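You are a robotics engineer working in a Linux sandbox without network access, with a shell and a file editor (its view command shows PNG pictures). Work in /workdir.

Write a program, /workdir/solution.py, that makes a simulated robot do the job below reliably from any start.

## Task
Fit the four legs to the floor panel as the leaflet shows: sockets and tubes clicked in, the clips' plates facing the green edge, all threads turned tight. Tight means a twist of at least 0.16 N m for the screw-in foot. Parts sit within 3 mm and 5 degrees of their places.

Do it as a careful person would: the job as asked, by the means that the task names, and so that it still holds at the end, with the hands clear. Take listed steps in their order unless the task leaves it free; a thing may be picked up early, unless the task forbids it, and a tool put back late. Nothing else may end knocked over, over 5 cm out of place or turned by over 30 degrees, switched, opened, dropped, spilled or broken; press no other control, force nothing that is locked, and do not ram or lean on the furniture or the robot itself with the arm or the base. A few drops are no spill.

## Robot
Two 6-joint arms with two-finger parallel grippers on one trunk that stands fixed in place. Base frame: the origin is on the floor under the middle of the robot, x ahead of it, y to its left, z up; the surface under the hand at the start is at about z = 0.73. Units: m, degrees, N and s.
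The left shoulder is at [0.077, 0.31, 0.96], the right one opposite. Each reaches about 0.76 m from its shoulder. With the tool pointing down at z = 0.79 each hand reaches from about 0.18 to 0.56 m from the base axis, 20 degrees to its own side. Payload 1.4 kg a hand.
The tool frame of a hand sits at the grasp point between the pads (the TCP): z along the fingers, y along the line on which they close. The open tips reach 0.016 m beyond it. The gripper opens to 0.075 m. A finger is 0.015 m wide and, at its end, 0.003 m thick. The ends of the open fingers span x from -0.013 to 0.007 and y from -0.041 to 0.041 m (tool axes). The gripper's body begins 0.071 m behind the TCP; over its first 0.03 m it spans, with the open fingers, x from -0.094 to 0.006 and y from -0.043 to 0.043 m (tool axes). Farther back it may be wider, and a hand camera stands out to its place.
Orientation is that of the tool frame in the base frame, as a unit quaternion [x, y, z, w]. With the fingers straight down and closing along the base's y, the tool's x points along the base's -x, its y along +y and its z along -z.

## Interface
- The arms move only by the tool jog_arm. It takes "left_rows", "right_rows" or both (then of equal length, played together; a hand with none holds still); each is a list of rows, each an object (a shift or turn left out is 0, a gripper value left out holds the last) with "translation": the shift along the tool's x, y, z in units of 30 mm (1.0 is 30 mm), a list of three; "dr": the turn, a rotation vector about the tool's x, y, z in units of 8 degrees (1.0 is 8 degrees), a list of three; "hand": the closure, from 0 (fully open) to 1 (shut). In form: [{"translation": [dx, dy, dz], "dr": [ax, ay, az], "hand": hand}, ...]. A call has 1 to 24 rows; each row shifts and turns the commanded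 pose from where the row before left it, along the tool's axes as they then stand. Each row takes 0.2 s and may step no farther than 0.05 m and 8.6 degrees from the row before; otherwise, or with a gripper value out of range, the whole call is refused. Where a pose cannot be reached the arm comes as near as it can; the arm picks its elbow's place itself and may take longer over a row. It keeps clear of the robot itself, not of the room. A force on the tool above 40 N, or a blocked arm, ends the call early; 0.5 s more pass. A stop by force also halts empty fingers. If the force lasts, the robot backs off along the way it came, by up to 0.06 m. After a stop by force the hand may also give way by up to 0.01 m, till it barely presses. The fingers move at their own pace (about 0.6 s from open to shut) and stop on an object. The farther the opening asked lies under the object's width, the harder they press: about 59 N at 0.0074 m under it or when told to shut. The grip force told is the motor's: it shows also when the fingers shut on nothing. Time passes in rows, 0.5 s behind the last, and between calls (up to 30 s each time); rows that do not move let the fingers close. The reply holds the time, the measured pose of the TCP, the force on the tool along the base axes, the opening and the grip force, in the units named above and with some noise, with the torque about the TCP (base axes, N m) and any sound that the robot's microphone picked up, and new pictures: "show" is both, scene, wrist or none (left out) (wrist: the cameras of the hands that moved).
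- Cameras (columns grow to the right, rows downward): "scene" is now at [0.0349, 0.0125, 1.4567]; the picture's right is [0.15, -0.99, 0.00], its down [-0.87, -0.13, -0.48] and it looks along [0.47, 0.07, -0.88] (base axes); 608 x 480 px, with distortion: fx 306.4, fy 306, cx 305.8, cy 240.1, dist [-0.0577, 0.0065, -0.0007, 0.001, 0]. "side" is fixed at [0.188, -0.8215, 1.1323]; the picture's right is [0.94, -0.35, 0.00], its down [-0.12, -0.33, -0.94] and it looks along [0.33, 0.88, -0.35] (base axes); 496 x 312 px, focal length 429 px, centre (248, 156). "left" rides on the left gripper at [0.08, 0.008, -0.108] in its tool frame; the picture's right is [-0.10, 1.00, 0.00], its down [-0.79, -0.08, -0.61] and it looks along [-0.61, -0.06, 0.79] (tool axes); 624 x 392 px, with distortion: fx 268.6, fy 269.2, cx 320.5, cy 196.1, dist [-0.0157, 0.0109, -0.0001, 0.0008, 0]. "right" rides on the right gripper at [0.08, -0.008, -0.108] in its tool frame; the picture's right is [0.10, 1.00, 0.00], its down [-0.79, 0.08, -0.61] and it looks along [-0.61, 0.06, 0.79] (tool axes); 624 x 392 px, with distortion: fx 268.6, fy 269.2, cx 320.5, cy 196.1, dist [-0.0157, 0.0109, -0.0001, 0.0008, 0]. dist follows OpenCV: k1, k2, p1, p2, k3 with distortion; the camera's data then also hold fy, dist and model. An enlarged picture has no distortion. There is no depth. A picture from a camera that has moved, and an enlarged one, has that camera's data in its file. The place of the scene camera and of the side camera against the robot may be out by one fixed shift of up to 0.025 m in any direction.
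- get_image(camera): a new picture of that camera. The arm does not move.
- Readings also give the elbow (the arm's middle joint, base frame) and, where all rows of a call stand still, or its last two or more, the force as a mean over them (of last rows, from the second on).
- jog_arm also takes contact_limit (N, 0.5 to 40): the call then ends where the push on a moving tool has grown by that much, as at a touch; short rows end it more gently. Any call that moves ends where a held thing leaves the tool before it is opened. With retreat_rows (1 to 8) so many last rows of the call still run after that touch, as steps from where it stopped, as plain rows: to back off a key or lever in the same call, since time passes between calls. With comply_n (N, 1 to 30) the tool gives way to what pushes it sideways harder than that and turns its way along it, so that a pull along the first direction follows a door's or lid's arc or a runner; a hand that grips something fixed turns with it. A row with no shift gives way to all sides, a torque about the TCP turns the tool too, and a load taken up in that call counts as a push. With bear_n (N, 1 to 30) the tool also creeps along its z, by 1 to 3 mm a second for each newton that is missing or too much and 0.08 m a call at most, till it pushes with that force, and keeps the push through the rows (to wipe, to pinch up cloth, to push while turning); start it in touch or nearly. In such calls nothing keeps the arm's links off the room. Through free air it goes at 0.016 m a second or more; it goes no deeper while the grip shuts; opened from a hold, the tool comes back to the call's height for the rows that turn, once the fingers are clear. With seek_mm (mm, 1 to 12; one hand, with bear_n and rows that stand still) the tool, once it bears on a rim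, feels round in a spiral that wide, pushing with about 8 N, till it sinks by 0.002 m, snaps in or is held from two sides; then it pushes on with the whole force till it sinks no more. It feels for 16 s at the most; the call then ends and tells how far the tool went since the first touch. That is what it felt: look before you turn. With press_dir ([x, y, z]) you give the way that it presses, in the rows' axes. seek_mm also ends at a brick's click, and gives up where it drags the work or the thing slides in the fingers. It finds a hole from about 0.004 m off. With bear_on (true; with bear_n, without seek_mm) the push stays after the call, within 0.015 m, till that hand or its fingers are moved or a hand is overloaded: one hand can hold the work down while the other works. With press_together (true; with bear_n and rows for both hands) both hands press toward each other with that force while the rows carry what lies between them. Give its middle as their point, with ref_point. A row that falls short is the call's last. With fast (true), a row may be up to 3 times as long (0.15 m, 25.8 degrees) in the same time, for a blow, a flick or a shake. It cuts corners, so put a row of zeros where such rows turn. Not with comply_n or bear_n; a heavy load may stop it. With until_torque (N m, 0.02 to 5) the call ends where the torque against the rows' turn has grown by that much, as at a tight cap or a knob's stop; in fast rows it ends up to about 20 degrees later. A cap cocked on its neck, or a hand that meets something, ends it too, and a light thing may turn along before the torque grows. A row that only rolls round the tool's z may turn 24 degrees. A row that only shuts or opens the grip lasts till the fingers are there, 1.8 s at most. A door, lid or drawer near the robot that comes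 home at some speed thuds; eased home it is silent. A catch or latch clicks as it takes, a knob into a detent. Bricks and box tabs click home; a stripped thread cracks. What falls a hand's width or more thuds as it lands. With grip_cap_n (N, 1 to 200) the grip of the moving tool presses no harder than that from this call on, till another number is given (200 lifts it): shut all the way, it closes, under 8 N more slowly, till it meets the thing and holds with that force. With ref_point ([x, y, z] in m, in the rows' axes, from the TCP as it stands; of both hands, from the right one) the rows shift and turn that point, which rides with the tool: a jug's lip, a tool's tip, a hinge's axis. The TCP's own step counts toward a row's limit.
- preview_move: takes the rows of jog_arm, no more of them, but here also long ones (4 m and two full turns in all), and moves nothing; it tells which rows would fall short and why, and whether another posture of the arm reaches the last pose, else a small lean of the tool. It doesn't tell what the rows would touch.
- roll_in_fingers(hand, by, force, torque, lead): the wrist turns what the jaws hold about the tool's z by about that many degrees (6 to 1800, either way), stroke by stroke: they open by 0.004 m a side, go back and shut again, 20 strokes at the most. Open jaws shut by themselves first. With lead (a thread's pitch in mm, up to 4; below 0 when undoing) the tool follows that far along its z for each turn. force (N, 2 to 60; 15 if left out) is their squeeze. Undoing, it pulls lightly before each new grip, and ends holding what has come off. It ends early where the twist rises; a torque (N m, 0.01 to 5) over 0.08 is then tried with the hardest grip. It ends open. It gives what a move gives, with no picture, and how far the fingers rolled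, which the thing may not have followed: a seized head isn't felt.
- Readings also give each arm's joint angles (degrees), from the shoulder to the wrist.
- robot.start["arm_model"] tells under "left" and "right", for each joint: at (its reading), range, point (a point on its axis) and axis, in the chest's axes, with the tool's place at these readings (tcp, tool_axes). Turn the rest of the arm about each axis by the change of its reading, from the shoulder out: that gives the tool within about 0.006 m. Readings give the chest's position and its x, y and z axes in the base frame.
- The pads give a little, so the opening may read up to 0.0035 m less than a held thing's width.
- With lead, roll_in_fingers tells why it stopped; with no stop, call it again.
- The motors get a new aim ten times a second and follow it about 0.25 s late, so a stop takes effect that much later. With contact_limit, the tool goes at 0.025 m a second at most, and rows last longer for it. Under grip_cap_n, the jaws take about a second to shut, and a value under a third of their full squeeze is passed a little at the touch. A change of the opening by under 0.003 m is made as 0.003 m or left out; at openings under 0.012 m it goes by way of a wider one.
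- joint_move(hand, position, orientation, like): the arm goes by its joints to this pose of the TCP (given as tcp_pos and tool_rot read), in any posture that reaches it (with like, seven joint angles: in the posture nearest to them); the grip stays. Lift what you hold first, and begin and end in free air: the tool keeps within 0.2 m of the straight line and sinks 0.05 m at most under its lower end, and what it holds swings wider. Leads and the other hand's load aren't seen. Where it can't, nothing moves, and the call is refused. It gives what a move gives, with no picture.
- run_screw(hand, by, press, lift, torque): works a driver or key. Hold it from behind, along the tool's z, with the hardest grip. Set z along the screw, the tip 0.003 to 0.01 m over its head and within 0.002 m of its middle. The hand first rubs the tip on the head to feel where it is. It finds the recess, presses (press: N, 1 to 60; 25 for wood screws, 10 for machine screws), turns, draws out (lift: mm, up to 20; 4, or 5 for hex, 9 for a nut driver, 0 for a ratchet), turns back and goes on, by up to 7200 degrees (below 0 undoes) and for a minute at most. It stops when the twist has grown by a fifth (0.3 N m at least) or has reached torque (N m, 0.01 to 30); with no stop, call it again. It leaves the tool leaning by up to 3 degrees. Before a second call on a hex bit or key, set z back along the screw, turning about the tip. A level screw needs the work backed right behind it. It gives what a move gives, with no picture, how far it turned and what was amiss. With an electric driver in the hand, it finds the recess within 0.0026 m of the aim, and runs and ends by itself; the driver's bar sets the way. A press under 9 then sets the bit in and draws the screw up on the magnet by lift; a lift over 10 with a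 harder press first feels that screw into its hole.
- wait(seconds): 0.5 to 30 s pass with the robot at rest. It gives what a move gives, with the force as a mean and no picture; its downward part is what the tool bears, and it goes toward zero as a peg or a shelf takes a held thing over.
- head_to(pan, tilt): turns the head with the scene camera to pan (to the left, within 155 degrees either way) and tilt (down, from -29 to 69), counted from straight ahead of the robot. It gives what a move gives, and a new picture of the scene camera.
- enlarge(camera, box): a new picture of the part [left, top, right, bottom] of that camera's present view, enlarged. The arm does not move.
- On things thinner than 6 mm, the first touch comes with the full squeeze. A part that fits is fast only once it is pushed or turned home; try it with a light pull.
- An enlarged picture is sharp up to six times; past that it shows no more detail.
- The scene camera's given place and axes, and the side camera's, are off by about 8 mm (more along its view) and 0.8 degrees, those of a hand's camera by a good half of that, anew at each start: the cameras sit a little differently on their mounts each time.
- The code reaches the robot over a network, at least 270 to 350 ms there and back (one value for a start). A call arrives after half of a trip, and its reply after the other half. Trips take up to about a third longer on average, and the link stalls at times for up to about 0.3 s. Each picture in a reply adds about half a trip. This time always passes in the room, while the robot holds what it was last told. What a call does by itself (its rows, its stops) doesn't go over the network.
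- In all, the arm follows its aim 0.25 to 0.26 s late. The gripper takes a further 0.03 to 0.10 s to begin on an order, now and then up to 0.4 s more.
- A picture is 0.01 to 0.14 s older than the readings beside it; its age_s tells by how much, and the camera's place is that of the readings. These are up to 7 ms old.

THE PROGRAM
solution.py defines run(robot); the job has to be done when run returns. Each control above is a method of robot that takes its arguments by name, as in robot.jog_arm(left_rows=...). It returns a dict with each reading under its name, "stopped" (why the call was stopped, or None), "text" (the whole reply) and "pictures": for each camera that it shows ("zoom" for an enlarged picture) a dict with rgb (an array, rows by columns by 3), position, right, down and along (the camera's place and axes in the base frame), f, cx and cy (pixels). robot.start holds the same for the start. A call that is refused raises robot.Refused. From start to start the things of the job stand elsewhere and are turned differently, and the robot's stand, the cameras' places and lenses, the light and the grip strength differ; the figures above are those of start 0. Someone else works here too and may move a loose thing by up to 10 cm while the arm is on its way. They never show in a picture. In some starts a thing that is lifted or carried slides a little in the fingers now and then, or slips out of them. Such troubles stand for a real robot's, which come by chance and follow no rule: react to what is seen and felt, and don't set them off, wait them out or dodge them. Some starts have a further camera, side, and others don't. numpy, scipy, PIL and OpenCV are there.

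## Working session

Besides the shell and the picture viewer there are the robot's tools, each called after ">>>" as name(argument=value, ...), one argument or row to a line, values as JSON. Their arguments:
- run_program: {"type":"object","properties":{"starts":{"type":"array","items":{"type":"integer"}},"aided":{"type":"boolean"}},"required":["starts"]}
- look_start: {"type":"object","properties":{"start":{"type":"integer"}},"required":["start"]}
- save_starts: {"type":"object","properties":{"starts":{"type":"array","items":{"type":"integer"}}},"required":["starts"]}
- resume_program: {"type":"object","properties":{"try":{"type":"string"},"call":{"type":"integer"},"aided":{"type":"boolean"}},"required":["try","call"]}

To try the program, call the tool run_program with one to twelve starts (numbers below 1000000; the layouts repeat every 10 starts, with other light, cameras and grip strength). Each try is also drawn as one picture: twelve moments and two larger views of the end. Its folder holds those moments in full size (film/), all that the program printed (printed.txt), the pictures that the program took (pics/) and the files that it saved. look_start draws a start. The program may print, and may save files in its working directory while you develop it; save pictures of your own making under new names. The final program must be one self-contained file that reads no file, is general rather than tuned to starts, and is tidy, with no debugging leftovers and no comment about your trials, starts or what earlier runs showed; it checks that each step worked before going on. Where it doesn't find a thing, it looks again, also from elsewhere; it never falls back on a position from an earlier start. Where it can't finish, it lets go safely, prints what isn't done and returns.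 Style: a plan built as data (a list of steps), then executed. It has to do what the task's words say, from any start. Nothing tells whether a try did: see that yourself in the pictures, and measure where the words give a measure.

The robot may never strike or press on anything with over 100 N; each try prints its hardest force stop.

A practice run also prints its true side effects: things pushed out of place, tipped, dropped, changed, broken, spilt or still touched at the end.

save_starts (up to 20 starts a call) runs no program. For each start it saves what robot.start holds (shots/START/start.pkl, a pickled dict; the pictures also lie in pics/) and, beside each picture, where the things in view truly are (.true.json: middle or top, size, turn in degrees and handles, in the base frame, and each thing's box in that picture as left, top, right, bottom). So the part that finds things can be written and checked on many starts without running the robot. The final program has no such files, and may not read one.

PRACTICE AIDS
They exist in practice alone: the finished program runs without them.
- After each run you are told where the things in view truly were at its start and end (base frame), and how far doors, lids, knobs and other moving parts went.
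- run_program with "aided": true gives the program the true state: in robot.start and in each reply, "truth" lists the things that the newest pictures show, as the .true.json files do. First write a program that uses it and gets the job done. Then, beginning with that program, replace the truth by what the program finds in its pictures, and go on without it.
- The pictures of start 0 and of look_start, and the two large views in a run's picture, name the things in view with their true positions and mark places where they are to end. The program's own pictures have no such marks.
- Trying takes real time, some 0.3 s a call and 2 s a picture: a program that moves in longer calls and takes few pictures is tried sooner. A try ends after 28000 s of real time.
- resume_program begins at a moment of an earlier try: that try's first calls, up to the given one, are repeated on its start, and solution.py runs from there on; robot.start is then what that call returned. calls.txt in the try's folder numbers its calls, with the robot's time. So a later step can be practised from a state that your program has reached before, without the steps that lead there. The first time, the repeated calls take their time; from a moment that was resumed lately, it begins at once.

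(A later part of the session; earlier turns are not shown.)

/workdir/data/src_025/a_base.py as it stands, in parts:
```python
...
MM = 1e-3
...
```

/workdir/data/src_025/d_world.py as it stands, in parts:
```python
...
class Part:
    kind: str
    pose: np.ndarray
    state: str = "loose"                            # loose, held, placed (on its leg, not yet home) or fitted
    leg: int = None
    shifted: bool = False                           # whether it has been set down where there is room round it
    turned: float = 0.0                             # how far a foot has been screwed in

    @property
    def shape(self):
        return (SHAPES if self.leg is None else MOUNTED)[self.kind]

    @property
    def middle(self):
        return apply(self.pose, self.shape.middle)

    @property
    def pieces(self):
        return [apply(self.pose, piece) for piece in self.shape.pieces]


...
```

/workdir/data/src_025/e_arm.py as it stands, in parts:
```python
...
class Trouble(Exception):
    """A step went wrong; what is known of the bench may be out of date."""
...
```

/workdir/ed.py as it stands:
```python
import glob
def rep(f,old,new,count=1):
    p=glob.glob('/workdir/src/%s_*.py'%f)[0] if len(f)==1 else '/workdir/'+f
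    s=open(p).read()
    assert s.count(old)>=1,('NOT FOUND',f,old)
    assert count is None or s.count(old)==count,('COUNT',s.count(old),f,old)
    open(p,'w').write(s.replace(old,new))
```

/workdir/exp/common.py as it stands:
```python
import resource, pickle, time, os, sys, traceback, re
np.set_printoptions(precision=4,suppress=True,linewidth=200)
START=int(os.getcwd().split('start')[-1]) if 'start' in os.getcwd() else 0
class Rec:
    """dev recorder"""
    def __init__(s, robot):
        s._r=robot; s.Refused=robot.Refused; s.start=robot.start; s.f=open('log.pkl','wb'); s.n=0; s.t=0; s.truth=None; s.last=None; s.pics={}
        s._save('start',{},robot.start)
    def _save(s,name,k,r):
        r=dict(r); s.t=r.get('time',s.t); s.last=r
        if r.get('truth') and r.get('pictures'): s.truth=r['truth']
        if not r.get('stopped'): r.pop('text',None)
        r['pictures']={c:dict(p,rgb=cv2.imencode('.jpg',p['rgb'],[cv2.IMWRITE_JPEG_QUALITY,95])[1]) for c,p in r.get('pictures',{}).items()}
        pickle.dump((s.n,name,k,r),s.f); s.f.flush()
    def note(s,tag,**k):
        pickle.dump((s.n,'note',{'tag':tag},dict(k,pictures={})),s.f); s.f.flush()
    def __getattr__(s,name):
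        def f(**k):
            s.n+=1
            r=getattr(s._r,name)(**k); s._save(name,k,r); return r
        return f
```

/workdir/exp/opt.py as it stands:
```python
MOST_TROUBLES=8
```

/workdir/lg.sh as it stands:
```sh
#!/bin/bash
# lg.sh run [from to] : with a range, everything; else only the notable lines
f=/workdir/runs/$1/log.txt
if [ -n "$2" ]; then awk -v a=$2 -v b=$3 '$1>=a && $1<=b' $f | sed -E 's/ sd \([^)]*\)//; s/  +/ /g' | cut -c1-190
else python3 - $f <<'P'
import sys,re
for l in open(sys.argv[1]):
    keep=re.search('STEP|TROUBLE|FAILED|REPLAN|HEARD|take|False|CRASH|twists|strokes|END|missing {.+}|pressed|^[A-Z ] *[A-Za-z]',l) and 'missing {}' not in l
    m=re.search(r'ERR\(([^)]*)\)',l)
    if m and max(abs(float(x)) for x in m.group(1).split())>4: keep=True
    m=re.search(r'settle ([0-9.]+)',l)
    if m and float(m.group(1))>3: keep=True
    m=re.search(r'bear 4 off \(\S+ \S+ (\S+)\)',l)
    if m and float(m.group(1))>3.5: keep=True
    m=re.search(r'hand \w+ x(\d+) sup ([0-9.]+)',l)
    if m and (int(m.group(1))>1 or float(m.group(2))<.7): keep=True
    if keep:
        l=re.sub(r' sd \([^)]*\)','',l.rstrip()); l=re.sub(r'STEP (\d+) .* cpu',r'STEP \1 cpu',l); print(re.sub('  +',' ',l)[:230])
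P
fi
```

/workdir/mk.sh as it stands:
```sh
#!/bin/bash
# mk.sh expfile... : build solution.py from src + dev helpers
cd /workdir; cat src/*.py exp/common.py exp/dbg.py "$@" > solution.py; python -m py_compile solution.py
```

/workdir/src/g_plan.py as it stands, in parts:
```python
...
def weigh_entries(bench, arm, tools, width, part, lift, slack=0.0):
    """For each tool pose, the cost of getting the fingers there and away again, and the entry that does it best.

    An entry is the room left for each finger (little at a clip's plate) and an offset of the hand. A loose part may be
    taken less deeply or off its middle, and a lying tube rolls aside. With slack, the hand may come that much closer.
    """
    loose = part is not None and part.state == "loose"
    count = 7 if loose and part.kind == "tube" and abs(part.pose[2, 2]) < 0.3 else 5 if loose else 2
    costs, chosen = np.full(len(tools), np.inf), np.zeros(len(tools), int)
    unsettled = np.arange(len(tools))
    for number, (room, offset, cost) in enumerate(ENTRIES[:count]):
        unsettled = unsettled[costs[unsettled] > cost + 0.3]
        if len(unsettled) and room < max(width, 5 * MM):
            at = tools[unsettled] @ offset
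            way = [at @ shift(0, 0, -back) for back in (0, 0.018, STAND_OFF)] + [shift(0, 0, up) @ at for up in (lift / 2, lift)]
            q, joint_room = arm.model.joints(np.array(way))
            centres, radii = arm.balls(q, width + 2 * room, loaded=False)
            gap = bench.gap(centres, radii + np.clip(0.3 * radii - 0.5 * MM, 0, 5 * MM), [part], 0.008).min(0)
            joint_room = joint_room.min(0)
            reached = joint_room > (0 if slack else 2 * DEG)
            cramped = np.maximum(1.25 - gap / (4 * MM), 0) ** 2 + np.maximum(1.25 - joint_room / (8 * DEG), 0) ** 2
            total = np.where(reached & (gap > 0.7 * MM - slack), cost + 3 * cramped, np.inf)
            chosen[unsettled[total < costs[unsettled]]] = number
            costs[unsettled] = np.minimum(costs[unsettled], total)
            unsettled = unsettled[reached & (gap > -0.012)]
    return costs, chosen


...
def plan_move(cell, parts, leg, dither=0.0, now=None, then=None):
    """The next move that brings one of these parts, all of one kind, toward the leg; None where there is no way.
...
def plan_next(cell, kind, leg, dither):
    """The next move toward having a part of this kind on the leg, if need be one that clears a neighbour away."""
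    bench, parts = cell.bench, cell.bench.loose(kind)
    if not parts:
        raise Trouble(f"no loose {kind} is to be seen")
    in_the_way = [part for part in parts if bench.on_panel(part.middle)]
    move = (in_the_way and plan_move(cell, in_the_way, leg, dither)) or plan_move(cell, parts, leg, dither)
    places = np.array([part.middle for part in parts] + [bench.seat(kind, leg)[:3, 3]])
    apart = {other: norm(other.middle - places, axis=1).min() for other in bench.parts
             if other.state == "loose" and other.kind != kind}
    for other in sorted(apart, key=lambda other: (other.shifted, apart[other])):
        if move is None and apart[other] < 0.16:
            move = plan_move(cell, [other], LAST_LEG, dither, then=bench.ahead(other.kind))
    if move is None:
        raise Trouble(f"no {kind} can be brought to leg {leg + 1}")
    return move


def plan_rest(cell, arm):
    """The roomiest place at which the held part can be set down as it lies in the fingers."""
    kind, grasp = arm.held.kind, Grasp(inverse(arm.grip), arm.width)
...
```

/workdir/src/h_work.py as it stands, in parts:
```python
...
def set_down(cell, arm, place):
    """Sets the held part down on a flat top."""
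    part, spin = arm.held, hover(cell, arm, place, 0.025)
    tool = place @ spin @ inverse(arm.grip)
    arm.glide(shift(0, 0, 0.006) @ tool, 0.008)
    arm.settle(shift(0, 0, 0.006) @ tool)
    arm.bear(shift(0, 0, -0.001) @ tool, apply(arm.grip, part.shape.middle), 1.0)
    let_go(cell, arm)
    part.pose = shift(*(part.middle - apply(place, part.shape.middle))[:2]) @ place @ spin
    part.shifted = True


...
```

```bash
cd /workdir && export OMP_NUM_THREADS=1 OPENBLAS_NUM_THREADS=1; python - <<'E'
from ed import rep
rep('d','''    turned: float = 0.0                             # how far a foot has been screwed in
''','''    hemmed: bool = False                            # whether it lies so that the fingers have to graze what is next to it
    turned: float = 0.0                             # how far a foot has been screwed in
''')
rep('g','''    loose = part is not None and part.state == "loose"
    count =''','''    loose = part is not None and part.state == "loose"
    slack += 3.5 * MM if loose and part.hemmed else 0.0
    count =''')
rep('g','''    if move is None:
        raise Trouble(f"no {kind} can be brought to leg {leg + 1}")
''','''    if move is None:
        for part in parts:
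            part.hemmed = True
        move = plan_move(cell, parts, leg, dither)
    if move is None:
        raise Trouble(f"no {kind} can be brought to leg {leg + 1}")
''')
rep('h','''    part.shifted = True
''','''    part.shifted, part.hemmed = True, False
''')
E
timeout 200 python dry.py 12,38,41,82,124,91, 2>&1 | cut -c1-220; (timeout 330 python dry.py 200 240 > /tmp/dry1.txt 2>&1 &) ; timeout 330 python pl.py 0123456789 2>&1 | cut -c1-200; sleep 5; grep -v "ok takes [0-9]* [0-9]*s $" /tmp/dry1.txt; wc -l /tmp/dry1.txt
```

```text
12 ok takes 18 13s 
38 FAIL step 9 takes 9 40s {'no tube can be brought to leg 4<bring<click_in<execute': 8}
41 ok takes 19 14s 
82 ok takes 19 19s 
124 ok takes 17 11s 
91 ok takes 17 10s 
load 0.6 {'socket': 80, 'tube': 258, 'foot': 162, 'clip': 156}
    s 12:L20/30 | 11:L20/15 | 11:L20/15 | 10:L20/-5
    t 15:R48/35 | 23:L77/-60 | 18:R48/55 | 22:R62/70
    c 13:L17/32 | 24:L17/22@t0>L17/32
    f 13:L9/35 ~L40:80 | 14:L14/20 ~L25:120 | 11:R9/25 ~L5:120 | 15:R9/45 ~L0:120
0 (True, 15) 2s
    s 12:R20/20 | 12:L20/25 | 12:L20/30 | 10:L20/0
    t 23:R77/70 | 28:R62/70 | 23:R48/-60 | 32:R20/120@t90>L77/55
    c 14:L17/32 | 25:L15/10@t0>L17/32
    f 12:R9/25 ~R35:120 | 15:R9/45 ~L35:90 | 10:R9/0 ~R0:120 | 11:R9/20 ~L0:120
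1 (True, 16) 4s
    s 18:R20/35 | 12:L20/30 | 11:L20/20 | 10:L20/0
    t 21:R77/70 | 19:L85/45 | 21:R62/70 | 37:R77/-90@t90>R62/55
    c 18:L17/46 | 31:L17/46@t0>L17/32
    f 14:R9/45 ~R45:60 | 13:L9/35 ~L40:90 | 11:R9/15 ~R10:120 | 17:L14/20 ~L0:120
2 (True, 16) 4s
    s 12:L20/30 | 11:L20/15 | 10:L20/5 | 10:L20/-5
    t 20:R62/60 | 20:L62/60 | 25:R62/-60 | 29:R62/-60@t0>L77/0
    c 15:L17/40 | 23:L15/0@t0>L17/32
    f 13:L9/35 ~L40:80 | 14:L9/40 ~L25:120 | 11:R9/15 ~L5:120 | 15:R9/45 ~L0:120
3 (True, 16) 4s
    s 12:L20/30 | 10:L20/10 | 10:L20/5 | 11:L20/-15
    t ROOM tube [179. -85. 755.]->[-50. 243. 769.] [5s] | 11:R77/25 | 15:L77/45 | 24:R48/-60 | 29:R77/-60
    c 13:L17/32 | 16:L17/32
    f 11:R9/25 ~R30:120 | 11:L9/15 ~L10:120 | 10:R9/0 ~R0:120 | 30:R-16/-140@t93>R9/55 ~L0:120
4 (True, 16) 9s
    s 14:L20/35 | 10:L20/15 | 11:L20/15 | 10:L20/0
    t 22:R77/70 | 34:R48/-60@t0>R48/35 | 29:R20/110@t90>L48/45 | 29:R62/120@t90>L48/45
    c 13:L17/32 | 16:L17/-22
    f 11:R9/20 ~R20:120 | 14:R9/45 ~L15:115 | 10:R9/0 ~R0:120 | 17:R9/-60 ~L0:120
5 (True, 17) 6s
    s 12:L20/30 | 11:L20/15 | 10:L20/5 | 13:L20/35
    t ROOM clip [187.  78. 748.]->[-65. 315. 753.] [1s] | 20:R48/60 | 27:R77/-70@t0>L77/25 | 25:R48/-60 | 34:R20/120@t90>L77/55
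    c 13:L17/32 | 25:L17/22@t0>L17/32
    f 14:R9/40 ~L40:80 | 19:R9/70 ~L25:120 | 18:R9/-60 ~L5:120 | 29:R-16/-130@t93>R9/50 ~L0:120
6 (True, 19) 7s
    s 12:R20/30 | 12:L20/30 | 15:L20/35 | 10:L20/5
    t 11:R77/20 | 20:R77/50 | 29:R77/90@t90>R77/55 | 31:R20/120@t90>L77/50
    c 16:L17/46 | 30:L17/40@t0>L17/32
    f 11:R9/25 ~R25:115 | 13:R9/40 ~L40:80 | 10:R9/0 ~R0:120 | 12:R9/25 ~L5:120
7 (True, 17) 4s
    s 12:R20/30 | 11:L20/25 | 11:L20/20 | 13:L20/35
    t 23:L77/70 | 19:L48/60 | 22:R77/-60 | 26:R85/70
    c 13:L17/32 | 26:L17/32@t0>L17/32
    f 12:R9/30 ~R35:105 | 16:R9/50 ~L35:110 | 11:R9/10 ~R0:120 | 29:R-16/-130@t93>R9/50 ~L0:120
8 (True, 16) 4s
    s 11:L20/25 | 10:L20/10 | 11:L20/-5 | 11:L20/20
    t 22:R77/70 | 25:R62/70 | 30:R34/70@t0>R77/5 | 27:L62/-100@t90>L77/40
    c 13:L17/32 | 24:L15/0@t0>L17/32
    f 12:R9/30 ~L35:110 | 13:L9/30 ~L10:120 | 10:R9/5 ~L0:120 | 14:R9/40 ~L0:120
9 (True, 17) 6s
7 /tmp/dry1.txt
```

```bash
cd /workdir && pkill -f dry.py; cat /tmp/dry1.txt | grep -v "ok takes [0-9]* [0-9]*s $"; ./mk.sh exp/opt.py; cp -r src data/src_026; df -h . | tail -1; du -sh runs
```

```text
/dev/vda        252G  3.6G   78G   5% /
1.9G	runs
```

>>> run_program(
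  starts=[60,63,64,65,66,67,68,69],
  aided=true,
)

```text
start 60: the program ran to its end; ended at 1813 s after 879 calls; force stops 0; side effects: none; picture: runs/026_start60/film.png
truly, at the start (base frame, m): plinth clip middle [0.548, 0.524, 0.748], turned -30.0 degrees; plinth clip middle [0.54, 0.411, 0.748], turned 80.0 degrees; leg socket middle [0.313, 0.47, 0.758], turned 45.0 degrees; leg tube middle [0.311, -0.254, 0.755], turned 58.0 degrees; screw-in foot middle [0.607, -0.288, 0.758], turned 6.0 degrees; leg socket middle [0.443, 0.547, 0.757], turned 16.0 degrees; leg tube middle [0.47, -0.361, 0.753], turned -78.0 degrees; screw-in foot middle [0.481, -0.151, 0.76], turned 19.0 degrees; leg socket middle [0.552, 0.335, 0.757], turned 29.0 degrees; leg tube middle [0.474, -0.223, 0.786], turned 79.0 degrees; screw-in foot middle [0.615, -0.158, 0.758], turned -42.0 degrees; leg socket middle [0.424, 0.312, 0.758], turned -166.0 degrees; leg tube middle [0.311, -0.006, 0.755], turned 15.0 degrees; screw-in foot middle [0.292, -0.107, 0.758], turned -24.0 degrees; cross screwdriver middle [0.73, -0.201, 0.831], turned -90.0 degrees; electric cross screwdriver middle [0.729, -0.118, 0.889], turned -90.0 degrees
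truly, at the end (base frame, m): plinth clip middle [0.402, 0.012, 0.792], turned -91.0 degrees; plinth clip middle [0.407, 0.211, 0.792], turned -90.0 degrees; leg socket middle [0.414, 0.211, 0.765], turned 42.0 degrees; leg tube middle [0.409, 0.012, 0.809], turned 142.0 degrees; screw-in foot middle [0.409, 0.012, 0.854], turned 46.0 degrees; leg socket middle [0.564, 0.208, 0.765], turned -25.0 degrees; leg tube middle [0.414, 0.211, 0.809], turned -80.0 degrees; screw-in foot middle [0.564, 0.208, 0.854], turned 163.0 degrees; leg socket middle [0.409, 0.012, 0.765], turned -22.0 degrees; leg tube middle [0.559, 0.008, 0.809], turned 117.0 degrees; screw-in foot middle [0.414, 0.211, 0.854], turned 8.0 degrees; leg socket middle [0.559, 0.008, 0.765], turned 172.0 degrees; leg tube middle [0.564, 0.208, 0.809], turned -107.0 degrees; screw-in foot middle [0.559, 0.008, 0.854], turned 14.0 degrees
truly, parts that move: way bar (green end pushed in: it drives in; red: o slides from -5 (shut) to 5 (open) mm: 5 at the start, 5 to 5 on the way, 5 at the end; electric cross screwdriver shaft turns from 0 (shut) to 360 (open) degrees: -0 at the start, -0 to -0 on the way, -0 at the end
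All four legs are fitted.
calls 879 time 1809 cpu 45

start 63: the program ran to its end; ended at 1794 s after 856 calls; force stops 0; side effects: none; picture: runs/026_start63/film.png
truly, at the start (base frame, m): plinth clip middle [0.577, 0.494, 0.748], turned 9.0 degrees; plinth clip middle [0.391, 0.532, 0.748], turned 134.0 degrees; leg socket middle [0.334, 0.458, 0.758], turned -2.0 degrees; leg tube middle [0.299, -0.101, 0.755], turned -32.0 degrees; screw-in foot middle [0.621, -0.29, 0.758], turned 72.0 degrees; leg socket middle [0.38, 0.36, 0.76], turned -90.0 degrees; leg tube middle [0.399, -0.336, 0.755], turned 49.0 degrees; screw-in foot middle [0.47, -0.105, 0.758], turned -43.0 degrees; leg socket middle [0.47, 0.45, 0.76], turned -90.0 degrees; leg tube middle [0.295, 0.038, 0.755], turned -54.0 degrees; screw-in foot middle [0.402, -0.274, 0.758], turned -171.0 degrees; leg socket middle [0.462, 0.307, 0.758], turned -69.0 degrees; leg tube middle [0.594, -0.159, 0.755], turned 154.0 degrees; screw-in foot middle [0.322, -0.269, 0.758], turned 93.0 degrees; leg kit board middle [0.475, 0.11, 0.747], turned -90.0 degrees; unit floor panel middle [0.476, 0.11, 0.748], turned -90.0 degrees
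truly, at the end (base frame, m): plinth clip middle [0.403, 0.012, 0.792], turned -90.0 degrees; plinth clip middle [0.406, 0.212, 0.792], turned -89.0 degrees; leg socket middle [0.413, 0.211, 0.765], turned -43.0 degrees; leg tube middle [0.411, 0.011, 0.809], turned 141.0 degrees; screw-in foot middle [0.413, 0.211, 0.854], turned 127.0 degrees; leg socket middle [0.563, 0.209, 0.765], turned -111.0 degrees; leg tube middle [0.561, 0.009, 0.809], turned 139.0 degrees; screw-in foot middle [0.561, 0.009, 0.854], turned -41.0 degrees; leg socket middle [0.411, 0.011, 0.765], turned -156.0 degrees; leg tube middle [0.563, 0.209, 0.809], turned -126.0 degrees; screw-in foot middle [0.411, 0.011, 0.854], turned -136.0 degrees; leg socket middle [0.561, 0.009, 0.765], turned -41.0 degrees; leg tube middle [0.413, 0.211, 0.809], turned 175.0 degrees; screw-in foot middle [0.563, 0.209, 0.854], turned 148.0 degrees
truly, parts that move: way bar (green end pushed in: it drives in; red: o slides from -5 (shut) to 5 (open) mm: 5 at the start, 5 to 5 on the way, 5 at the end; electric cross screwdriver shaft turns from 0 (shut) to 360 (open) degrees: -0 at the start, -0 to -0 on the way, -0 at the end
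All four legs are fitted.
calls 856 time 1790 cpu 39

start 64: the program ran to its end; ended at 1697 s after 805 calls; force stops 0; side effects: none; picture: runs/026_start64/film.png
truly, at the start (base frame, m): plinth clip middle [0.579, 0.376, 0.748], turned -3.0 degrees; plinth clip middle [0.609, 0.092, 0.748], turned -115.0 degrees; leg socket middle [0.28, 0.289, 0.758], turned 148.0 degrees; leg tube middle [0.439, -0.163, 0.786], turned -69.0 degrees; screw-in foot middle [0.564, -0.216, 0.758], turned 175.0 degrees; leg socket middle [0.504, 0.279, 0.757], turned -49.0 degrees; leg tube middle [0.439, -0.229, 0.755], turned -177.0 degrees; screw-in foot middle [0.301, -0.326, 0.758], turned -169.0 degrees; leg socket middle [0.386, 0.253, 0.758], turned -159.0 degrees; leg tube middle [0.541, -0.152, 0.755], turned 160.0 degrees; screw-in foot middle [0.244, -0.101, 0.758], turned -155.0 degrees; leg socket middle [0.386, 0.496, 0.757], turned -66.0 degrees; leg tube middle [0.604, -0.025, 0.755], turned -155.0 degrees; screw-in foot middle [0.489, -0.447, 0.749], turned 24.0 degrees; unit floor panel middle [0.426, 0.06, 0.748], turned -90.0 degrees; leg kit board middle [0.425, 0.06, 0.747], turned -90.0 degrees
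truly, at the end (base frame, m): plinth clip middle [0.354, -0.039, 0.792], turned -90.0 degrees; plinth clip middle [0.354, 0.162, 0.792], turned -91.0 degrees; leg socket middle [0.362, 0.161, 0.765], turned 100.0 degrees; leg tube middle [0.51, -0.04, 0.809], turned -65.0 degrees; screw-in foot middle [0.51, -0.04, 0.854], turned -166.0 degrees; leg socket middle [0.36, -0.039, 0.765], turned -89.0 degrees; leg tube middle [0.362, 0.161, 0.809], turned -110.0 degrees; screw-in foot middle [0.36, -0.039, 0.854], turned -119.0 degrees; leg socket middle [0.51, -0.04, 0.765], turned -124.0 degrees; leg tube middle [0.36, -0.039, 0.809], turned -45.0 degrees; screw-in foot middle [0.512, 0.16, 0.854], turned -61.0 degrees; leg socket middle [0.512, 0.16, 0.765], turned -116.0 degrees; leg tube middle [0.512, 0.16, 0.809], turned 158.0 degrees; screw-in foot middle [0.362, 0.161, 0.854], turned 21.0 degrees
truly, parts that move: way bar (green end pushed in: it drives in; red: o slides from -5 (shut) to 5 (open) mm: 5 at the start, 5 to 5 on the way, 5 at the end; electric cross screwdriver shaft turns from 0 (shut) to 360 (open) degrees: -0 at the start, -0 to -0 on the way, -0 at the end
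While trying to move parts that the legs would hem in: the left arm stopped: stopped in row 18 (left hand): the held thing left the tool; the commanded pose is now the measured one.
All four legs are fitted.
calls 805 time 1691 cpu 54

start 65: the program ran to its end; ended at 1941 s after 917 calls; force stops 0; side effects: none; picture: runs/026_start65/film.png
truly, at the start (base frame, m): plinth clip middle [0.558, 0.422, 0.748], turned 162.0 degrees; plinth clip middle [0.421, 0.437, 0.748], turned -14.0 degrees; leg socket middle [0.279, 0.412, 0.758], turned -158.0 degrees; leg tube middle [0.239, -0.27, 0.755], turned -15.0 degrees; screw-in foot middle [0.598, -0.291, 0.758], turned 82.0 degrees; leg socket middle [0.542, 0.232, 0.757], turned 115.0 degrees; leg tube middle [0.447, -0.441, 0.755], turned 54.0 degrees; screw-in foot middle [0.351, -0.348, 0.757], turned 26.0 degrees; leg socket middle [0.251, 0.292, 0.757], turned -128.0 degrees; leg tube middle [0.559, -0.416, 0.755], turned 56.0 degrees; screw-in foot middle [0.263, -0.346, 0.758], turned -158.0 degrees; leg socket middle [0.466, 0.213, 0.758], turned 179.0 degrees; leg tube middle [0.438, -0.205, 0.755], turned -173.0 degrees; screw-in foot middle [0.38, -0.442, 0.758], turned -14.0 degrees
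truly, at the end (base frame, m): plinth clip middle [0.357, 0.11, 0.792], turned -91.0 degrees; plinth clip middle [0.354, -0.088, 0.792], turned -92.0 degrees; leg socket middle [0.36, -0.089, 0.765], turned 61.0 degrees; leg tube middle [0.513, 0.108, 0.809], turned -16.0 degrees; screw-in foot middle [0.513, 0.108, 0.854], turned 115.0 degrees; leg socket middle [0.513, 0.108, 0.765], turned 98.0 degrees; leg tube middle [0.36, -0.089, 0.809], turned 65.0 degrees; screw-in foot middle [0.363, 0.111, 0.854], turned -95.0 degrees; leg socket middle [0.363, 0.111, 0.765], turned -154.0 degrees; leg tube middle [0.363, 0.111, 0.809], turned 94.0 degrees; screw-in foot middle [0.36, -0.089, 0.854], turned -109.0 degrees; leg socket middle [0.51, -0.092, 0.765], turned 150.0 degrees; leg tube middle [0.51, -0.092, 0.809], turned -121.0 degrees; screw-in foot middle [0.51, -0.092, 0.854], turned 36.0 degrees
truly, parts that move: way bar (green end pushed in: it drives in; red: o slides from -5 (shut) to 5 (open) mm: 5 at the start, 5 to 5 on the way, 5 at the end
All four legs are fitted.
calls 917 time 1935 cpu 46

start 66: the program ran to its end; ended at 2216 s after 1057 calls; force stops 0; side effects: none; picture: runs/026_start66/film.png
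truly, at the start (base frame, m): plinth clip middle [0.546, 0.524, 0.748], turned 63.0 degrees; plinth clip middle [0.661, 0.188, 0.748], turned -61.0 degrees; leg socket middle [0.289, 0.23, 0.757], turned -93.0 degrees; leg tube middle [0.596, -0.166, 0.755], turned -70.0 degrees; screw-in foot middle [0.305, -0.273, 0.758], turned -63.0 degrees; leg socket middle [0.296, 0.339, 0.757], turned 8.0 degrees; leg tube middle [0.381, -0.323, 0.755], turned 107.0 degrees; screw-in foot middle [0.488, -0.223, 0.757], turned -51.0 degrees; leg socket middle [0.379, 0.539, 0.757], turned -111.0 degrees; leg tube middle [0.636, -0.27, 0.755], turned -32.0 degrees; screw-in foot middle [0.577, -0.366, 0.75], turned -173.0 degrees; leg socket middle [0.63, 0.475, 0.757], turned 22.0 degrees; leg tube middle [0.299, -0.103, 0.755], turned 8.0 degrees; screw-in foot middle [0.455, -0.425, 0.749], turned 14.0 degrees; leg kit board middle [0.475, 0.11, 0.747], turned -90.0 degrees; unit floor panel middle [0.476, 0.11, 0.748], turned -90.0 degrees
truly, at the end (base frame, m): plinth clip middle [0.406, 0.213, 0.792], turned -91.0 degrees; plinth clip middle [0.401, 0.012, 0.792], turned -91.0 degrees; leg socket middle [0.408, 0.013, 0.765], turned -99.0 degrees; leg tube middle [0.408, 0.013, 0.809], turned -85.0 degrees; screw-in foot middle [0.558, 0.009, 0.854], turned -23.0 degrees; leg socket middle [0.562, 0.209, 0.765], turned -53.0 degrees; leg tube middle [0.562, 0.209, 0.809], turned -43.0 degrees; screw-in foot middle [0.408, 0.013, 0.854], turned -153.0 degrees; leg socket middle [0.558, 0.009, 0.765], turned 168.0 degrees; leg tube middle [0.413, 0.212, 0.809], turned -134.0 degrees; screw-in foot middle [0.562, 0.209, 0.854], turned -66.0 degrees; leg socket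 middle [0.413, 0.212, 0.765], turned -46.0 degrees; leg tube middle [0.558, 0.009, 0.809], turned 179.0 degrees; screw-in foot middle [0.413, 0.212, 0.854], turned 37.0 degrees
truly, parts that move: electric cross screwdriver shaft turns from 0 (shut) to 360 (open) degrees: -0 at the start, -0 to -0 on the way, -0 at the end; way bar (green end pushed in: it drives in; red: o slides from -5 (shut) to 5 (open) mm: 5 at the start, 5 to 5 on the way, 5 at the end
While trying to screw in the foot of leg 1 till it is tight: the foot on leg 1 does not get tight.
All four legs are fitted.
calls 1057 time 2212 cpu 52

start 67: the program ran to its end; ended at 1915 s after 969 calls; force stops 0; side effects: none; picture: runs/026_start67/film.png
truly, at the start (base frame, m): plinth clip middle [0.568, 0.32, 0.748], turned -86.0 degrees; plinth clip middle [0.658, 0.146, 0.748], turned -27.0 degrees; leg socket middle [0.317, 0.218, 0.758], turned -122.0 degrees; leg tube middle [0.634, -0.482, 0.755], turned -13.0 degrees; screw-in foot middle [0.564, -0.534, 0.758], turned 8.0 degrees; leg socket middle [0.299, 0.309, 0.757], turned 167.0 degrees; leg tube middle [0.354, -0.451, 0.755], turned -160.0 degrees; screw-in foot middle [0.31, -0.306, 0.758], turned 108.0 degrees; leg socket middle [0.548, 0.167, 0.757], turned -18.0 degrees; leg tube middle [0.428, -0.534, 0.755], turned -52.0 degrees; screw-in foot middle [0.607, -0.336, 0.758], turned -65.0 degrees; leg socket middle [0.448, 0.34, 0.757], turned -21.0 degrees; leg tube middle [0.478, -0.416, 0.786], turned 105.0 degrees; screw-in foot middle [0.308, -0.388, 0.758], turned -16.0 degrees; leg kit board middle [0.475, -0.09, 0.747], turned -90.0 degrees; unit floor panel middle [0.476, -0.09, 0.748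], turned -90.0 degrees
truly, at the end (base frame, m): plinth clip middle [0.402, -0.189, 0.792], turned -91.0 degrees; plinth clip middle [0.405, 0.01, 0.792], turned -90.0 degrees; leg socket middle [0.559, -0.192, 0.765], turned 177.0 degrees; leg tube middle [0.413, 0.011, 0.809], turned 178.0 degrees; screw-in foot middle [0.413, 0.011, 0.854], turned 72.0 degrees; leg socket middle [0.413, 0.011, 0.765], turned 126.0 degrees; leg tube middle [0.563, 0.008, 0.809], turned -114.0 degrees; screw-in foot middle [0.409, -0.189, 0.854], turned 125.0 degrees; leg socket middle [0.409, -0.189, 0.765], turned -83.0 degrees; leg tube middle [0.409, -0.189, 0.809], turned -131.0 degrees; screw-in foot middle [0.563, 0.008, 0.854], turned -31.0 degrees; leg socket middle [0.563, 0.008, 0.765], turned -62.0 degrees; leg tube middle [0.559, -0.192, 0.809], turned 134.0 degrees; screw-in foot middle [0.559, -0.192, 0.854], turned 23.0 degrees
truly, parts that move: way bar (green end pushed in: it drives in; red: o slides from -5 (shut) to 5 (open) mm: 5 at the start, 5 to 5 on the way, 5 at the end; electric cross screwdriver shaft turns from 0 (shut) to 360 (open) degrees: -0 at the start, -0 to -0 on the way, -0 at the end
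All four legs are fitted.
calls 969 time 1910 cpu 40

start 68: the program ran to its end; ended at 1868 s after 898 calls; force stops 0; side effects: none; picture: runs/026_start68/film.png
truly, at the start (base frame, m): plinth clip middle [0.564, 0.353, 0.748], turned -70.0 degrees; plinth clip middle [0.625, 0.219, 0.748], turned 156.0 degrees; leg socket middle [0.315, 0.279, 0.757], turned 92.0 degrees; leg tube middle [0.306, 0.017, 0.755], turned -29.0 degrees; screw-in foot middle [0.535, -0.215, 0.762], turned -90.0 degrees; leg socket middle [0.545, 0.435, 0.757], turned 106.0 degrees; leg tube middle [0.302, -0.094, 0.755], turned 150.0 degrees; screw-in foot middle [0.375, -0.384, 0.758], turned 133.0 degrees; leg socket middle [0.649, 0.341, 0.757], turned -57.0 degrees; leg tube middle [0.488, -0.3, 0.755], turned -179.0 degrees; screw-in foot middle [0.481, -0.512, 0.749], turned 103.0 degrees; leg socket middle [0.302, 0.203, 0.757], turned -87.0 degrees; leg tube middle [0.554, -0.429, 0.755], turned -78.0 degrees; screw-in foot middle [0.616, -0.289, 0.758], turned 165.0 degrees; leg kit board middle [0.475, 0.01, 0.747], turned -90.0 degrees; unit floor panel middle [0.476, 0.01, 0.748], turned -90.0 degrees
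truly, at the end (base frame, m): plinth clip middle [0.399, -0.088, 0.792], turned -90.0 degrees; plinth clip middle [0.404, 0.112, 0.792], turned -91.0 degrees; leg socket middle [0.406, -0.087, 0.765], turned 86.0 degrees; leg tube middle [0.56, 0.11, 0.809], turned -150.0 degrees; screw-in foot middle [0.406, -0.087, 0.854], turned -136.0 degrees; leg socket middle [0.56, 0.11, 0.765], turned 70.0 degrees; leg tube middle [0.556, -0.09, 0.809], turned 141.0 degrees; screw-in foot middle [0.556, -0.09, 0.854], turned 177.0 degrees; leg socket middle [0.41, 0.113, 0.765], turned -123.0 degrees; leg tube middle [0.41, 0.113, 0.809], turned -170.0 degrees; screw-in foot middle [0.41, 0.113, 0.854], turned -63.0 degrees; leg socket middle [0.556, -0.09, 0.765], turned -127.0 degrees; leg tube middle [0.406, -0.087, 0.809], turned -81.0 degrees; screw-in foot middle [0.56, 0.11, 0.854], turned -126.0 degrees
truly, parts that move: way bar (green end pushed in: it drives in; red: o slides from -5 (shut) to 5 (open) mm: 5 at the start, 5 to 5 on the way, 5 at the end; electric cross screwdriver shaft turns from 0 (shut) to 360 (open) degrees: -0 at the start, -0 to -0 on the way, -0 at the end
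All four legs are fitted.
calls 898 time 1864 cpu 48

start 69: the program ran to its end; ended at 1873 s after 908 calls; force stops 0; side effects: none; picture: runs/026_start69/film.png
truly, at the start (base frame, m): plinth clip middle [0.565, 0.453, 0.748], turned -68.0 degrees; plinth clip middle [0.249, 0.315, 0.748], turned 130.0 degrees; leg socket middle [0.269, 0.455, 0.758], turned -153.0 degrees; leg tube middle [0.542, -0.264, 0.755], turned 176.0 degrees; screw-in foot middle [0.277, -0.242, 0.758], turned 6.0 degrees; leg socket middle [0.572, 0.35, 0.757], turned 121.0 degrees; leg tube middle [0.505, -0.367, 0.752], turned -73.0 degrees; screw-in foot middle [0.367, -0.349, 0.758], turned -162.0 degrees; leg socket middle [0.419, 0.513, 0.757], turned -173.0 degrees; leg tube middle [0.554, -0.186, 0.755], turned -138.0 degrees; screw-in foot middle [0.598, -0.107, 0.758], turned -12.0 degrees; leg socket middle [0.473, 0.427, 0.758], turned 17.0 degrees; leg tube middle [0.238, -0.03, 0.755], turned -40.0 degrees; screw-in foot middle [0.422, -0.214, 0.758], turned -5.0 degrees; cross screwdriver middle [0.68, -0.201, 0.831], turned -90.0 degrees; electric cross screwdriver middle [0.679, -0.118, 0.889], turned -90.0 degrees
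truly, at the end (base frame, m): plinth clip middle [0.345, 0.011, 0.792], turned -93.0 degrees; plinth clip middle [0.355, 0.21, 0.792], turned -92.0 degrees; leg socket middle [0.351, 0.011, 0.765], turned -123.0 degrees; leg tube middle [0.501, 0.002, 0.809], turned -74.0 degrees; screw-in foot middle [0.512, 0.202, 0.854], turned 62.0 degrees; leg socket middle [0.362, 0.21, 0.765], turned 100.0 degrees; leg tube middle [0.512, 0.202, 0.809], turned -152.0 degrees; screw-in foot middle [0.501, 0.002, 0.854], turned -118.0 degrees; leg socket middle [0.512, 0.202, 0.765], turned 135.0 degrees; leg tube middle [0.351, 0.011, 0.809], turned -113.0 degrees; screw-in foot middle [0.362, 0.21, 0.854], turned 46.0 degrees; leg socket middle [0.501, 0.002, 0.765], turned -28.0 degrees; leg tube middle [0.362, 0.21, 0.809], turned 108.0 degrees; screw-in foot middle [0.351, 0.011, 0.854], turned -3.0 degrees
truly, parts that move: way bar (green end pushed in: it drives in; red: o slides from -5 (shut) to 5 (open) mm: 5 at the start, 5 to 5 on the way, 5 at the end; electric cross screwdriver shaft turns from 0 (shut) to 360 (open) degrees: -0 at the start, -0 to -0 on the way, -0 at the end
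While trying to click in the tube of leg 4: the left arm stopped: stopped in row 11 (left hand): the held thing left the tool; the commanded pose is now the measured one.
All four legs are fitted.
calls 908 time 1869 cpu 60
```

```bash
cd /workdir; for s in 60 63 64 65 66 67 68 69; do echo == $s; ./lg.sh 026_start$s | cut -c1-170 | head -14; done
```

```text
== 60
 0 0 STEP 0 cpu 1 rss 114
 23 66 STEP 1 cpu 17 rss 271
 23 66 take socket (-50.6 202.5 758.0) t11 left h20 lean 30
 48 110 pressed socket to 23 clicked True firmest 37
 51 115 STEP 2 cpu 17 rss 271
 51 115 take socket (-31.3 438.7 756.6) t0 left h20 lean 15
 77 162 pressed socket to 26 clicked True firmest 57
 80 167 STEP 3 cpu 18 rss 271
 80 167 take socket (78.3 226.2 756.7) t0 left h20 lean 10
 114 228 pressed socket to 26 clicked True firmest 64
 117 233 STEP 4 cpu 19 rss 271
 117 233 take socket (-162.1 360.0 758.1) t27 left h20 lean -10
 140 273 pressed socket to 20 clicked True firmest 47
 143 279 STEP 5 cpu 19 rss 271
== 63
 0 0 STEP 0 cpu 1 rss 114
 22 64 STEP 1 cpu 16 rss 269
 22 64 take socket (-13.2 197.0 758.2) t26 left h20 lean 30
 47 105 pressed socket to 18 clicked True firmest 40
 50 110 STEP 2 cpu 17 rss 269
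 50 110 take socket (-95.4 250.6 760.5) t0 left h20 lean 15
 74 152 pressed socket to 23 clicked True firmest 57
 77 157 STEP 3 cpu 18 rss 269
 77 157 take socket (-4.9 341.1 760.4) t0 left h20 lean 5
 104 204 pressed socket to 18 clicked True firmest 64
 107 209 STEP 4 cpu 18 rss 269
 107 209 take socket (-141.0 349.0 758.0) t13 left h20 lean -5
 130 248 pressed socket to 12 clicked True firmest 59
 133 253 STEP 5 cpu 19 rss 269
== 64
 0 0 STEP 0 cpu 1 rss 114
 24 68 STEP 1 cpu 18 rss 274
 24 68 take socket (-38.8 193.4 758.1) t26 left h20 lean 30
 35 87 hand socket x1 sup 0.93/125 o0.85 c0.96 moved (0.3 0.2 -0.3|1.1 0.2 -0.6) w 0.0403 ERR(1.4 -0.7 4.1) tilt 1.4/2
 46 104 pressed socket to 12 clicked True firmest 39
 49 109 STEP 2 cpu 18 rss 274
 49 109 take socket (-38.5 437.7 756.6) t0 left h20 lean 10
 73 151 pressed socket to 15 clicked True firmest 62
 76 156 STEP 3 cpu 19 rss 274
 76 156 take socket (80.3 220.3 756.6) t0 left h20 lean 5
 102 203 pressed socket to 26 clicked True firmest 64
 105 209 STEP 4 cpu 20 rss 274
 105 209 take socket (-145.6 230.0 758.1) t26 left h20 lean -15
 131 254 pressed socket to 18 clicked True firmest 41
== 65
 0 0 STEP 0 cpu 1 rss 114
 24 62 STEP 1 cpu 14 rss 273
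 24 62 take socket (41.5 203.6 758.1) t26 left h20 lean 35
 36 84 hand socket x1 sup 0.94/127 o0.88 c0.96 moved (-0.0 0.1 -0.6|0.0 0.7 -0.0) w 0.0399 ERR(2.5 -1.9 4.8) tilt 1.1/1
 46 99 pressed socket to 12 clicked True firmest 39
 49 105 STEP 2 cpu 15 rss 273
 49 105 take socket (118.7 223.1 756.7) t0 left h20 lean 15
 77 151 pressed socket to 23 clicked True firmest 60
 80 157 STEP 3 cpu 16 rss 273
 80 157 take socket (-145.9 402.7 758.2) t26 left h20 lean 15
 110 212 pressed socket to 18 clicked True firmest 60
 113 218 STEP 4 cpu 16 rss 273
 113 218 take socket (-173.8 283.0 756.5) t1 left h20 lean 0
 137 257 pressed socket to 12 clicked True firmest 77
== 66
 0 0 STEP 0 cpu 1 rss 114
 22 65 STEP 1 cpu 17 rss 269
 22 65 take socket (-95.3 430.5 756.6) t0 left h20 lean 30
 32 87 hand socket x1 sup 0.93/125 o0.84 c0.97 moved (2.9 0.1 2.1|0.0 -0.4 -0.0) w 0.0391 ERR(1.9 -0.3 5.0) tilt 0.7/0
 50 116 pressed socket to 23 clicked True firmest 40
 53 121 STEP 2 cpu 18 rss 269
 53 121 take socket (-178.5 230.0 756.4) t0 left h20 lean 15
 80 168 pressed socket to 12 clicked True firmest 57
 83 174 STEP 3 cpu 18 rss 269
 83 174 take socket (-185.6 120.5 756.6) t1 left h20 lean 5
 109 223 pressed socket to 26 clicked True firmest 64
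 112 228 STEP 4 cpu 19 rss 269
 112 228 take socket (157.2 366.9 756.7) t0 left h20 lean 35
 129 262 bear 4 off (2.6 -1.4 9.9) turn 1.0 F [-3.9, 3.3, 18.6]
== 67
 0 0 STEP 0 cpu 1 rss 114
 24 61 STEP 1 cpu 15 rss 272
 24 61 take socket (-157.4 308.7 757.4) t7 right h20 lean 30
 56 123 pressed socket to 23 clicked True firmest 43
 59 129 STEP 2 cpu 15 rss 272
 59 129 take socket (-26.2 431.2 756.7) t0 left h20 lean 30
 82 171 pressed socket to 12 clicked True firmest 45
 85 177 STEP 3 cpu 16 rss 272
 85 177 take socket (74.4 257.7 756.7) t0 left h20 lean 35
 107 212 bear 4 off (-0.4 -3.7 9.0) turn 0.5 F [2.7, -0.9, 11.8]
 118 228 bear 4 off (0.8 1.0 8.3) turn 0.8 F [-5.2, 6.5, 9.4]
 135 252 bear 4 off (-0.8 -0.8 9.5) turn 0.6 F [1.7, 1.0, 11.9]
 152 277 bear 4 off (-0.6 -0.9 8.8) turn 0.2 F [1.3, -0.5, 10.9]
 164 295 bear 4 off (-1.5 -2.7 8.5) turn 0.3 F [2.5, -0.7, 11.5]
== 68
 0 0 STEP 0 cpu 1 rss 114
 22 64 STEP 1 cpu 17 rss 269
 22 64 take socket (-172.6 193.5 756.6) t1 right h20 lean 30
 52 119 pressed socket to 18 clicked True firmest 54
 55 124 STEP 2 cpu 18 rss 269
 55 124 take socket (71.5 426.6 756.7) t0 left h20 lean 20
 80 169 pressed socket to 18 clicked True firmest 55
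 83 174 STEP 3 cpu 18 rss 269
 83 174 take socket (-159.5 269.9 756.5) t1 left h20 lean 20
 111 221 pressed socket to 15 clicked True firmest 56
 114 226 STEP 4 cpu 19 rss 269
 114 226 take socket (176.1 332.5 756.7) t0 left h20 lean 35
 138 272 bear 4 off (1.9 -0.2 9.9) turn 0.9 F [-4.0, 2.9, 17.0]
 159 304 pressed socket to 23 clicked True firmest 40
== 69
 0 0 STEP 0 cpu 1 rss 115
 23 66 STEP 1 cpu 17 rss 272
 23 66 take socket (49.3 318.1 758.0) t26 left h20 lean 30
 47 109 pressed socket to 23 clicked True firmest 47
 50 114 STEP 2 cpu 18 rss 272
 50 114 take socket (-5.1 404.7 756.7) t0 left h20 lean 10
 71 149 settle 3.3 in 5 q3 73
 73 152 bear 4 off (3.2 0.5 10.3) turn 1.0 F [-4.8, 1.1, 8.4]
 88 175 pressed socket to 20 clicked True firmest 64
 91 181 STEP 3 cpu 19 rss 272
 91 181 take socket (-156.5 345.7 758.1) t26 left h20 lean -5
 124 240 pressed socket to 23 clicked True firmest 57
 127 246 STEP 4 cpu 20 rss 272
 127 246 take socket (148.9 241.4 756.8) t0 left h20 lean 20
```

```bash
cd /workdir && for s in 60 63 64 65 66 67 68 69; do echo == $s; ./lg.sh 026_start$s | grep -E "TROUBLE|REPLAN|HEARD|False|CRASH|FAILED" | cut -c1-190 | head -14; done; ./lg.sh 026_start66 | grep -n -E "STEP 1[2-6]|twist|tight|screw" | head -30; cat lg.sh l.sh; wc exp/dbg.py exp/common.py
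```

```text
== 60
 214 411 pressed tube to 21 clicked False firmest 21
 507 1014 REPLAN
== 63
 146 282 fix r FAILED x3 0.00/0 0.00/0 surprise (-0.0 0.0 0.0|0.0 0.0 0.0) panel (0.4 -0.1) 0.0
 153 291 fix r FAILED x3 0.00/0 0.00/0 surprise (0.0 0.0 0.0|0.0 0.0 0.0) panel (0.4 -0.1) 0.0
 244 464 pressed tube to 21 clicked False firmest 22
== 64
 148 299 TROUBLE Trouble('the left arm stopped: stopped in row 18 (left hand): the held thing left the tool; the commanded pose is now the measured one') send < follow < travel < travel_to <
 245 481 pressed tube to 24 clicked False firmest 25
== 65
 892 1902 fix l FAILED x3 0.33/28 0.91/42 surprise (3.6 -3.3 0.8|-0.2 -0.2 -0.4) panel (4.3 -0.8) -1.3
 893 1902 REPLAN
== 66
 621 1261 TROUBLE Trouble('the foot on leg 1 does not get tight') screw_in < f < execute
== 67
== 68
 178 346 fix r FAILED x3 0.58/17 0.00/0 surprise (-8.0 4.1 3.4|0.7 0.3 1.3) panel (1.1 0.7) 0.4
== 69
 311 603 TROUBLE Trouble('the left arm stopped: stopped in row 11 (left hand): the held thing left the tool; the commanded pose is now the measured one') send < follow < travel < travel_to <
50: 441 873 STEP 12 cpu 31 rss 269
53: 621 1261 twists 49:12 109:16 112:10 149:8 209:-1 249:18 252:-3 312:9 349:18 352:7 412:7 449:14 509:3 550:18 553:2 613:0 650:14 710:3 750:5 810:7 850:9 910:1 950:8 965:5 975:6 985:-1 995:4 1005:-1 1015:3 1025:-7 1035:5 1045:-15 10
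54: 621 1261 TROUBLE Trouble('the foot on leg 1 does not get tight') screw_in < f < execute
55: 635 1276 STEP 12 cpu 39 rss 301
58: 655 1325 twists 1165:35 1168:41 1171:78 1174:66
59: 655 1325 STEP 13 cpu 39 rss 301
63: 773 1601 twists 55:4 115:2 165:8 225:8 275:4 335:6 385:1 445:8 495:1 555:9 605:3 665:7 715:-2 775:3 825:6 885:7 935:-2 965:2 975:4 985:7 995:6 1005:1 1015:2 1025:-1 1035:0 1045:5 1055:1 1065:7 1074:11 1084:24 1087:26 1091:28 1094
64: 773 1601 STEP 14 cpu 42 rss 301
69: 893 1871 twists 59:3 119:5 179:7 239:5 299:8 359:7 419:14 479:4 539:16 542:2 602:6 659:5 719:5 779:11 840:2 900:9 959:3 969:4 979:7 989:3 999:7 1009:7 1019:5 1029:3 1039:0 1049:3 1059:4 1069:5 1079:17 1082:21 1085:24 1088:23 1091
70: 893 1871 STEP 15 cpu 45 rss 301
78:1046 2204 twists 59:5 119:3 180:12 239:5 299:15 303:0 362:6 420:7 479:2 540:6 600:1 660:5 720:4 780:14 840:3 900:8 960:3 970:0 980:6 990:3 1000:6 1010:7 1020:5 1030:1 1040:4 1050:1 1060:4 1070:14 1080:22 1083:27 1086:29 1089:29 10
79:1046 2204 STEP 16 cpu 48 rss 301
#!/bin/bash
# lg.sh run [from to] : with a range, everything; else only the notable lines
f=/workdir/runs/$1/log.txt
if [ -n "$2" ]; then awk -v a=$2 -v b=$3 '$1>=a && $1<=b' $f | sed -E 's/ sd \([^)]*\)//; s/  +/ /g' | cut -c1-190
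else python3 - $f <<'P'
import sys,re
for l in open(sys.argv[1]):
    keep=re.search('STEP|TROUBLE|FAILED|REPLAN|HEARD|take|False|CRASH|twists|strokes|END|missing {.+}|pressed|^[A-Z ] *[A-Za-z]',l) and 'missing {}' not in l
    m=re.search(r'ERR\(([^)]*)\)',l)
    if m and max(abs(float(x)) for x in m.group(1).split())>4: keep=True
    m=re.search(r'settle ([0-9.]+)',l)
    if m and float(m.group(1))>3: keep=True
    m=re.search(r'bear 4 off \(\S+ \S+ (\S+)\)',l)
    if m and float(m.group(1))>3.5: keep=True
    m=re.search(r'hand \w+ x(\d+) sup ([0-9.]+)',l)
    if m and (int(m.group(1))>1 or float(m.group(2))<.7): keep=True
    if keep:
        l=re.sub(r' sd \([^)]*\)','',l.rstrip()); l=re.sub(r'STEP (\d+) .* cpu',r'STEP \1 cpu',l); print(re.sub('  +',' ',l)[:230])
P
fi
#!/bin/bash
# l.sh run start from to
./lg.sh $1_start$2 $3 $4 | grep -vE "seated|found|missing \{\}" | cut -c1-165; echo
  165   601 10022 exp/dbg.py
   21    69  1087 exp/common.py
  186   670 11109 total
```

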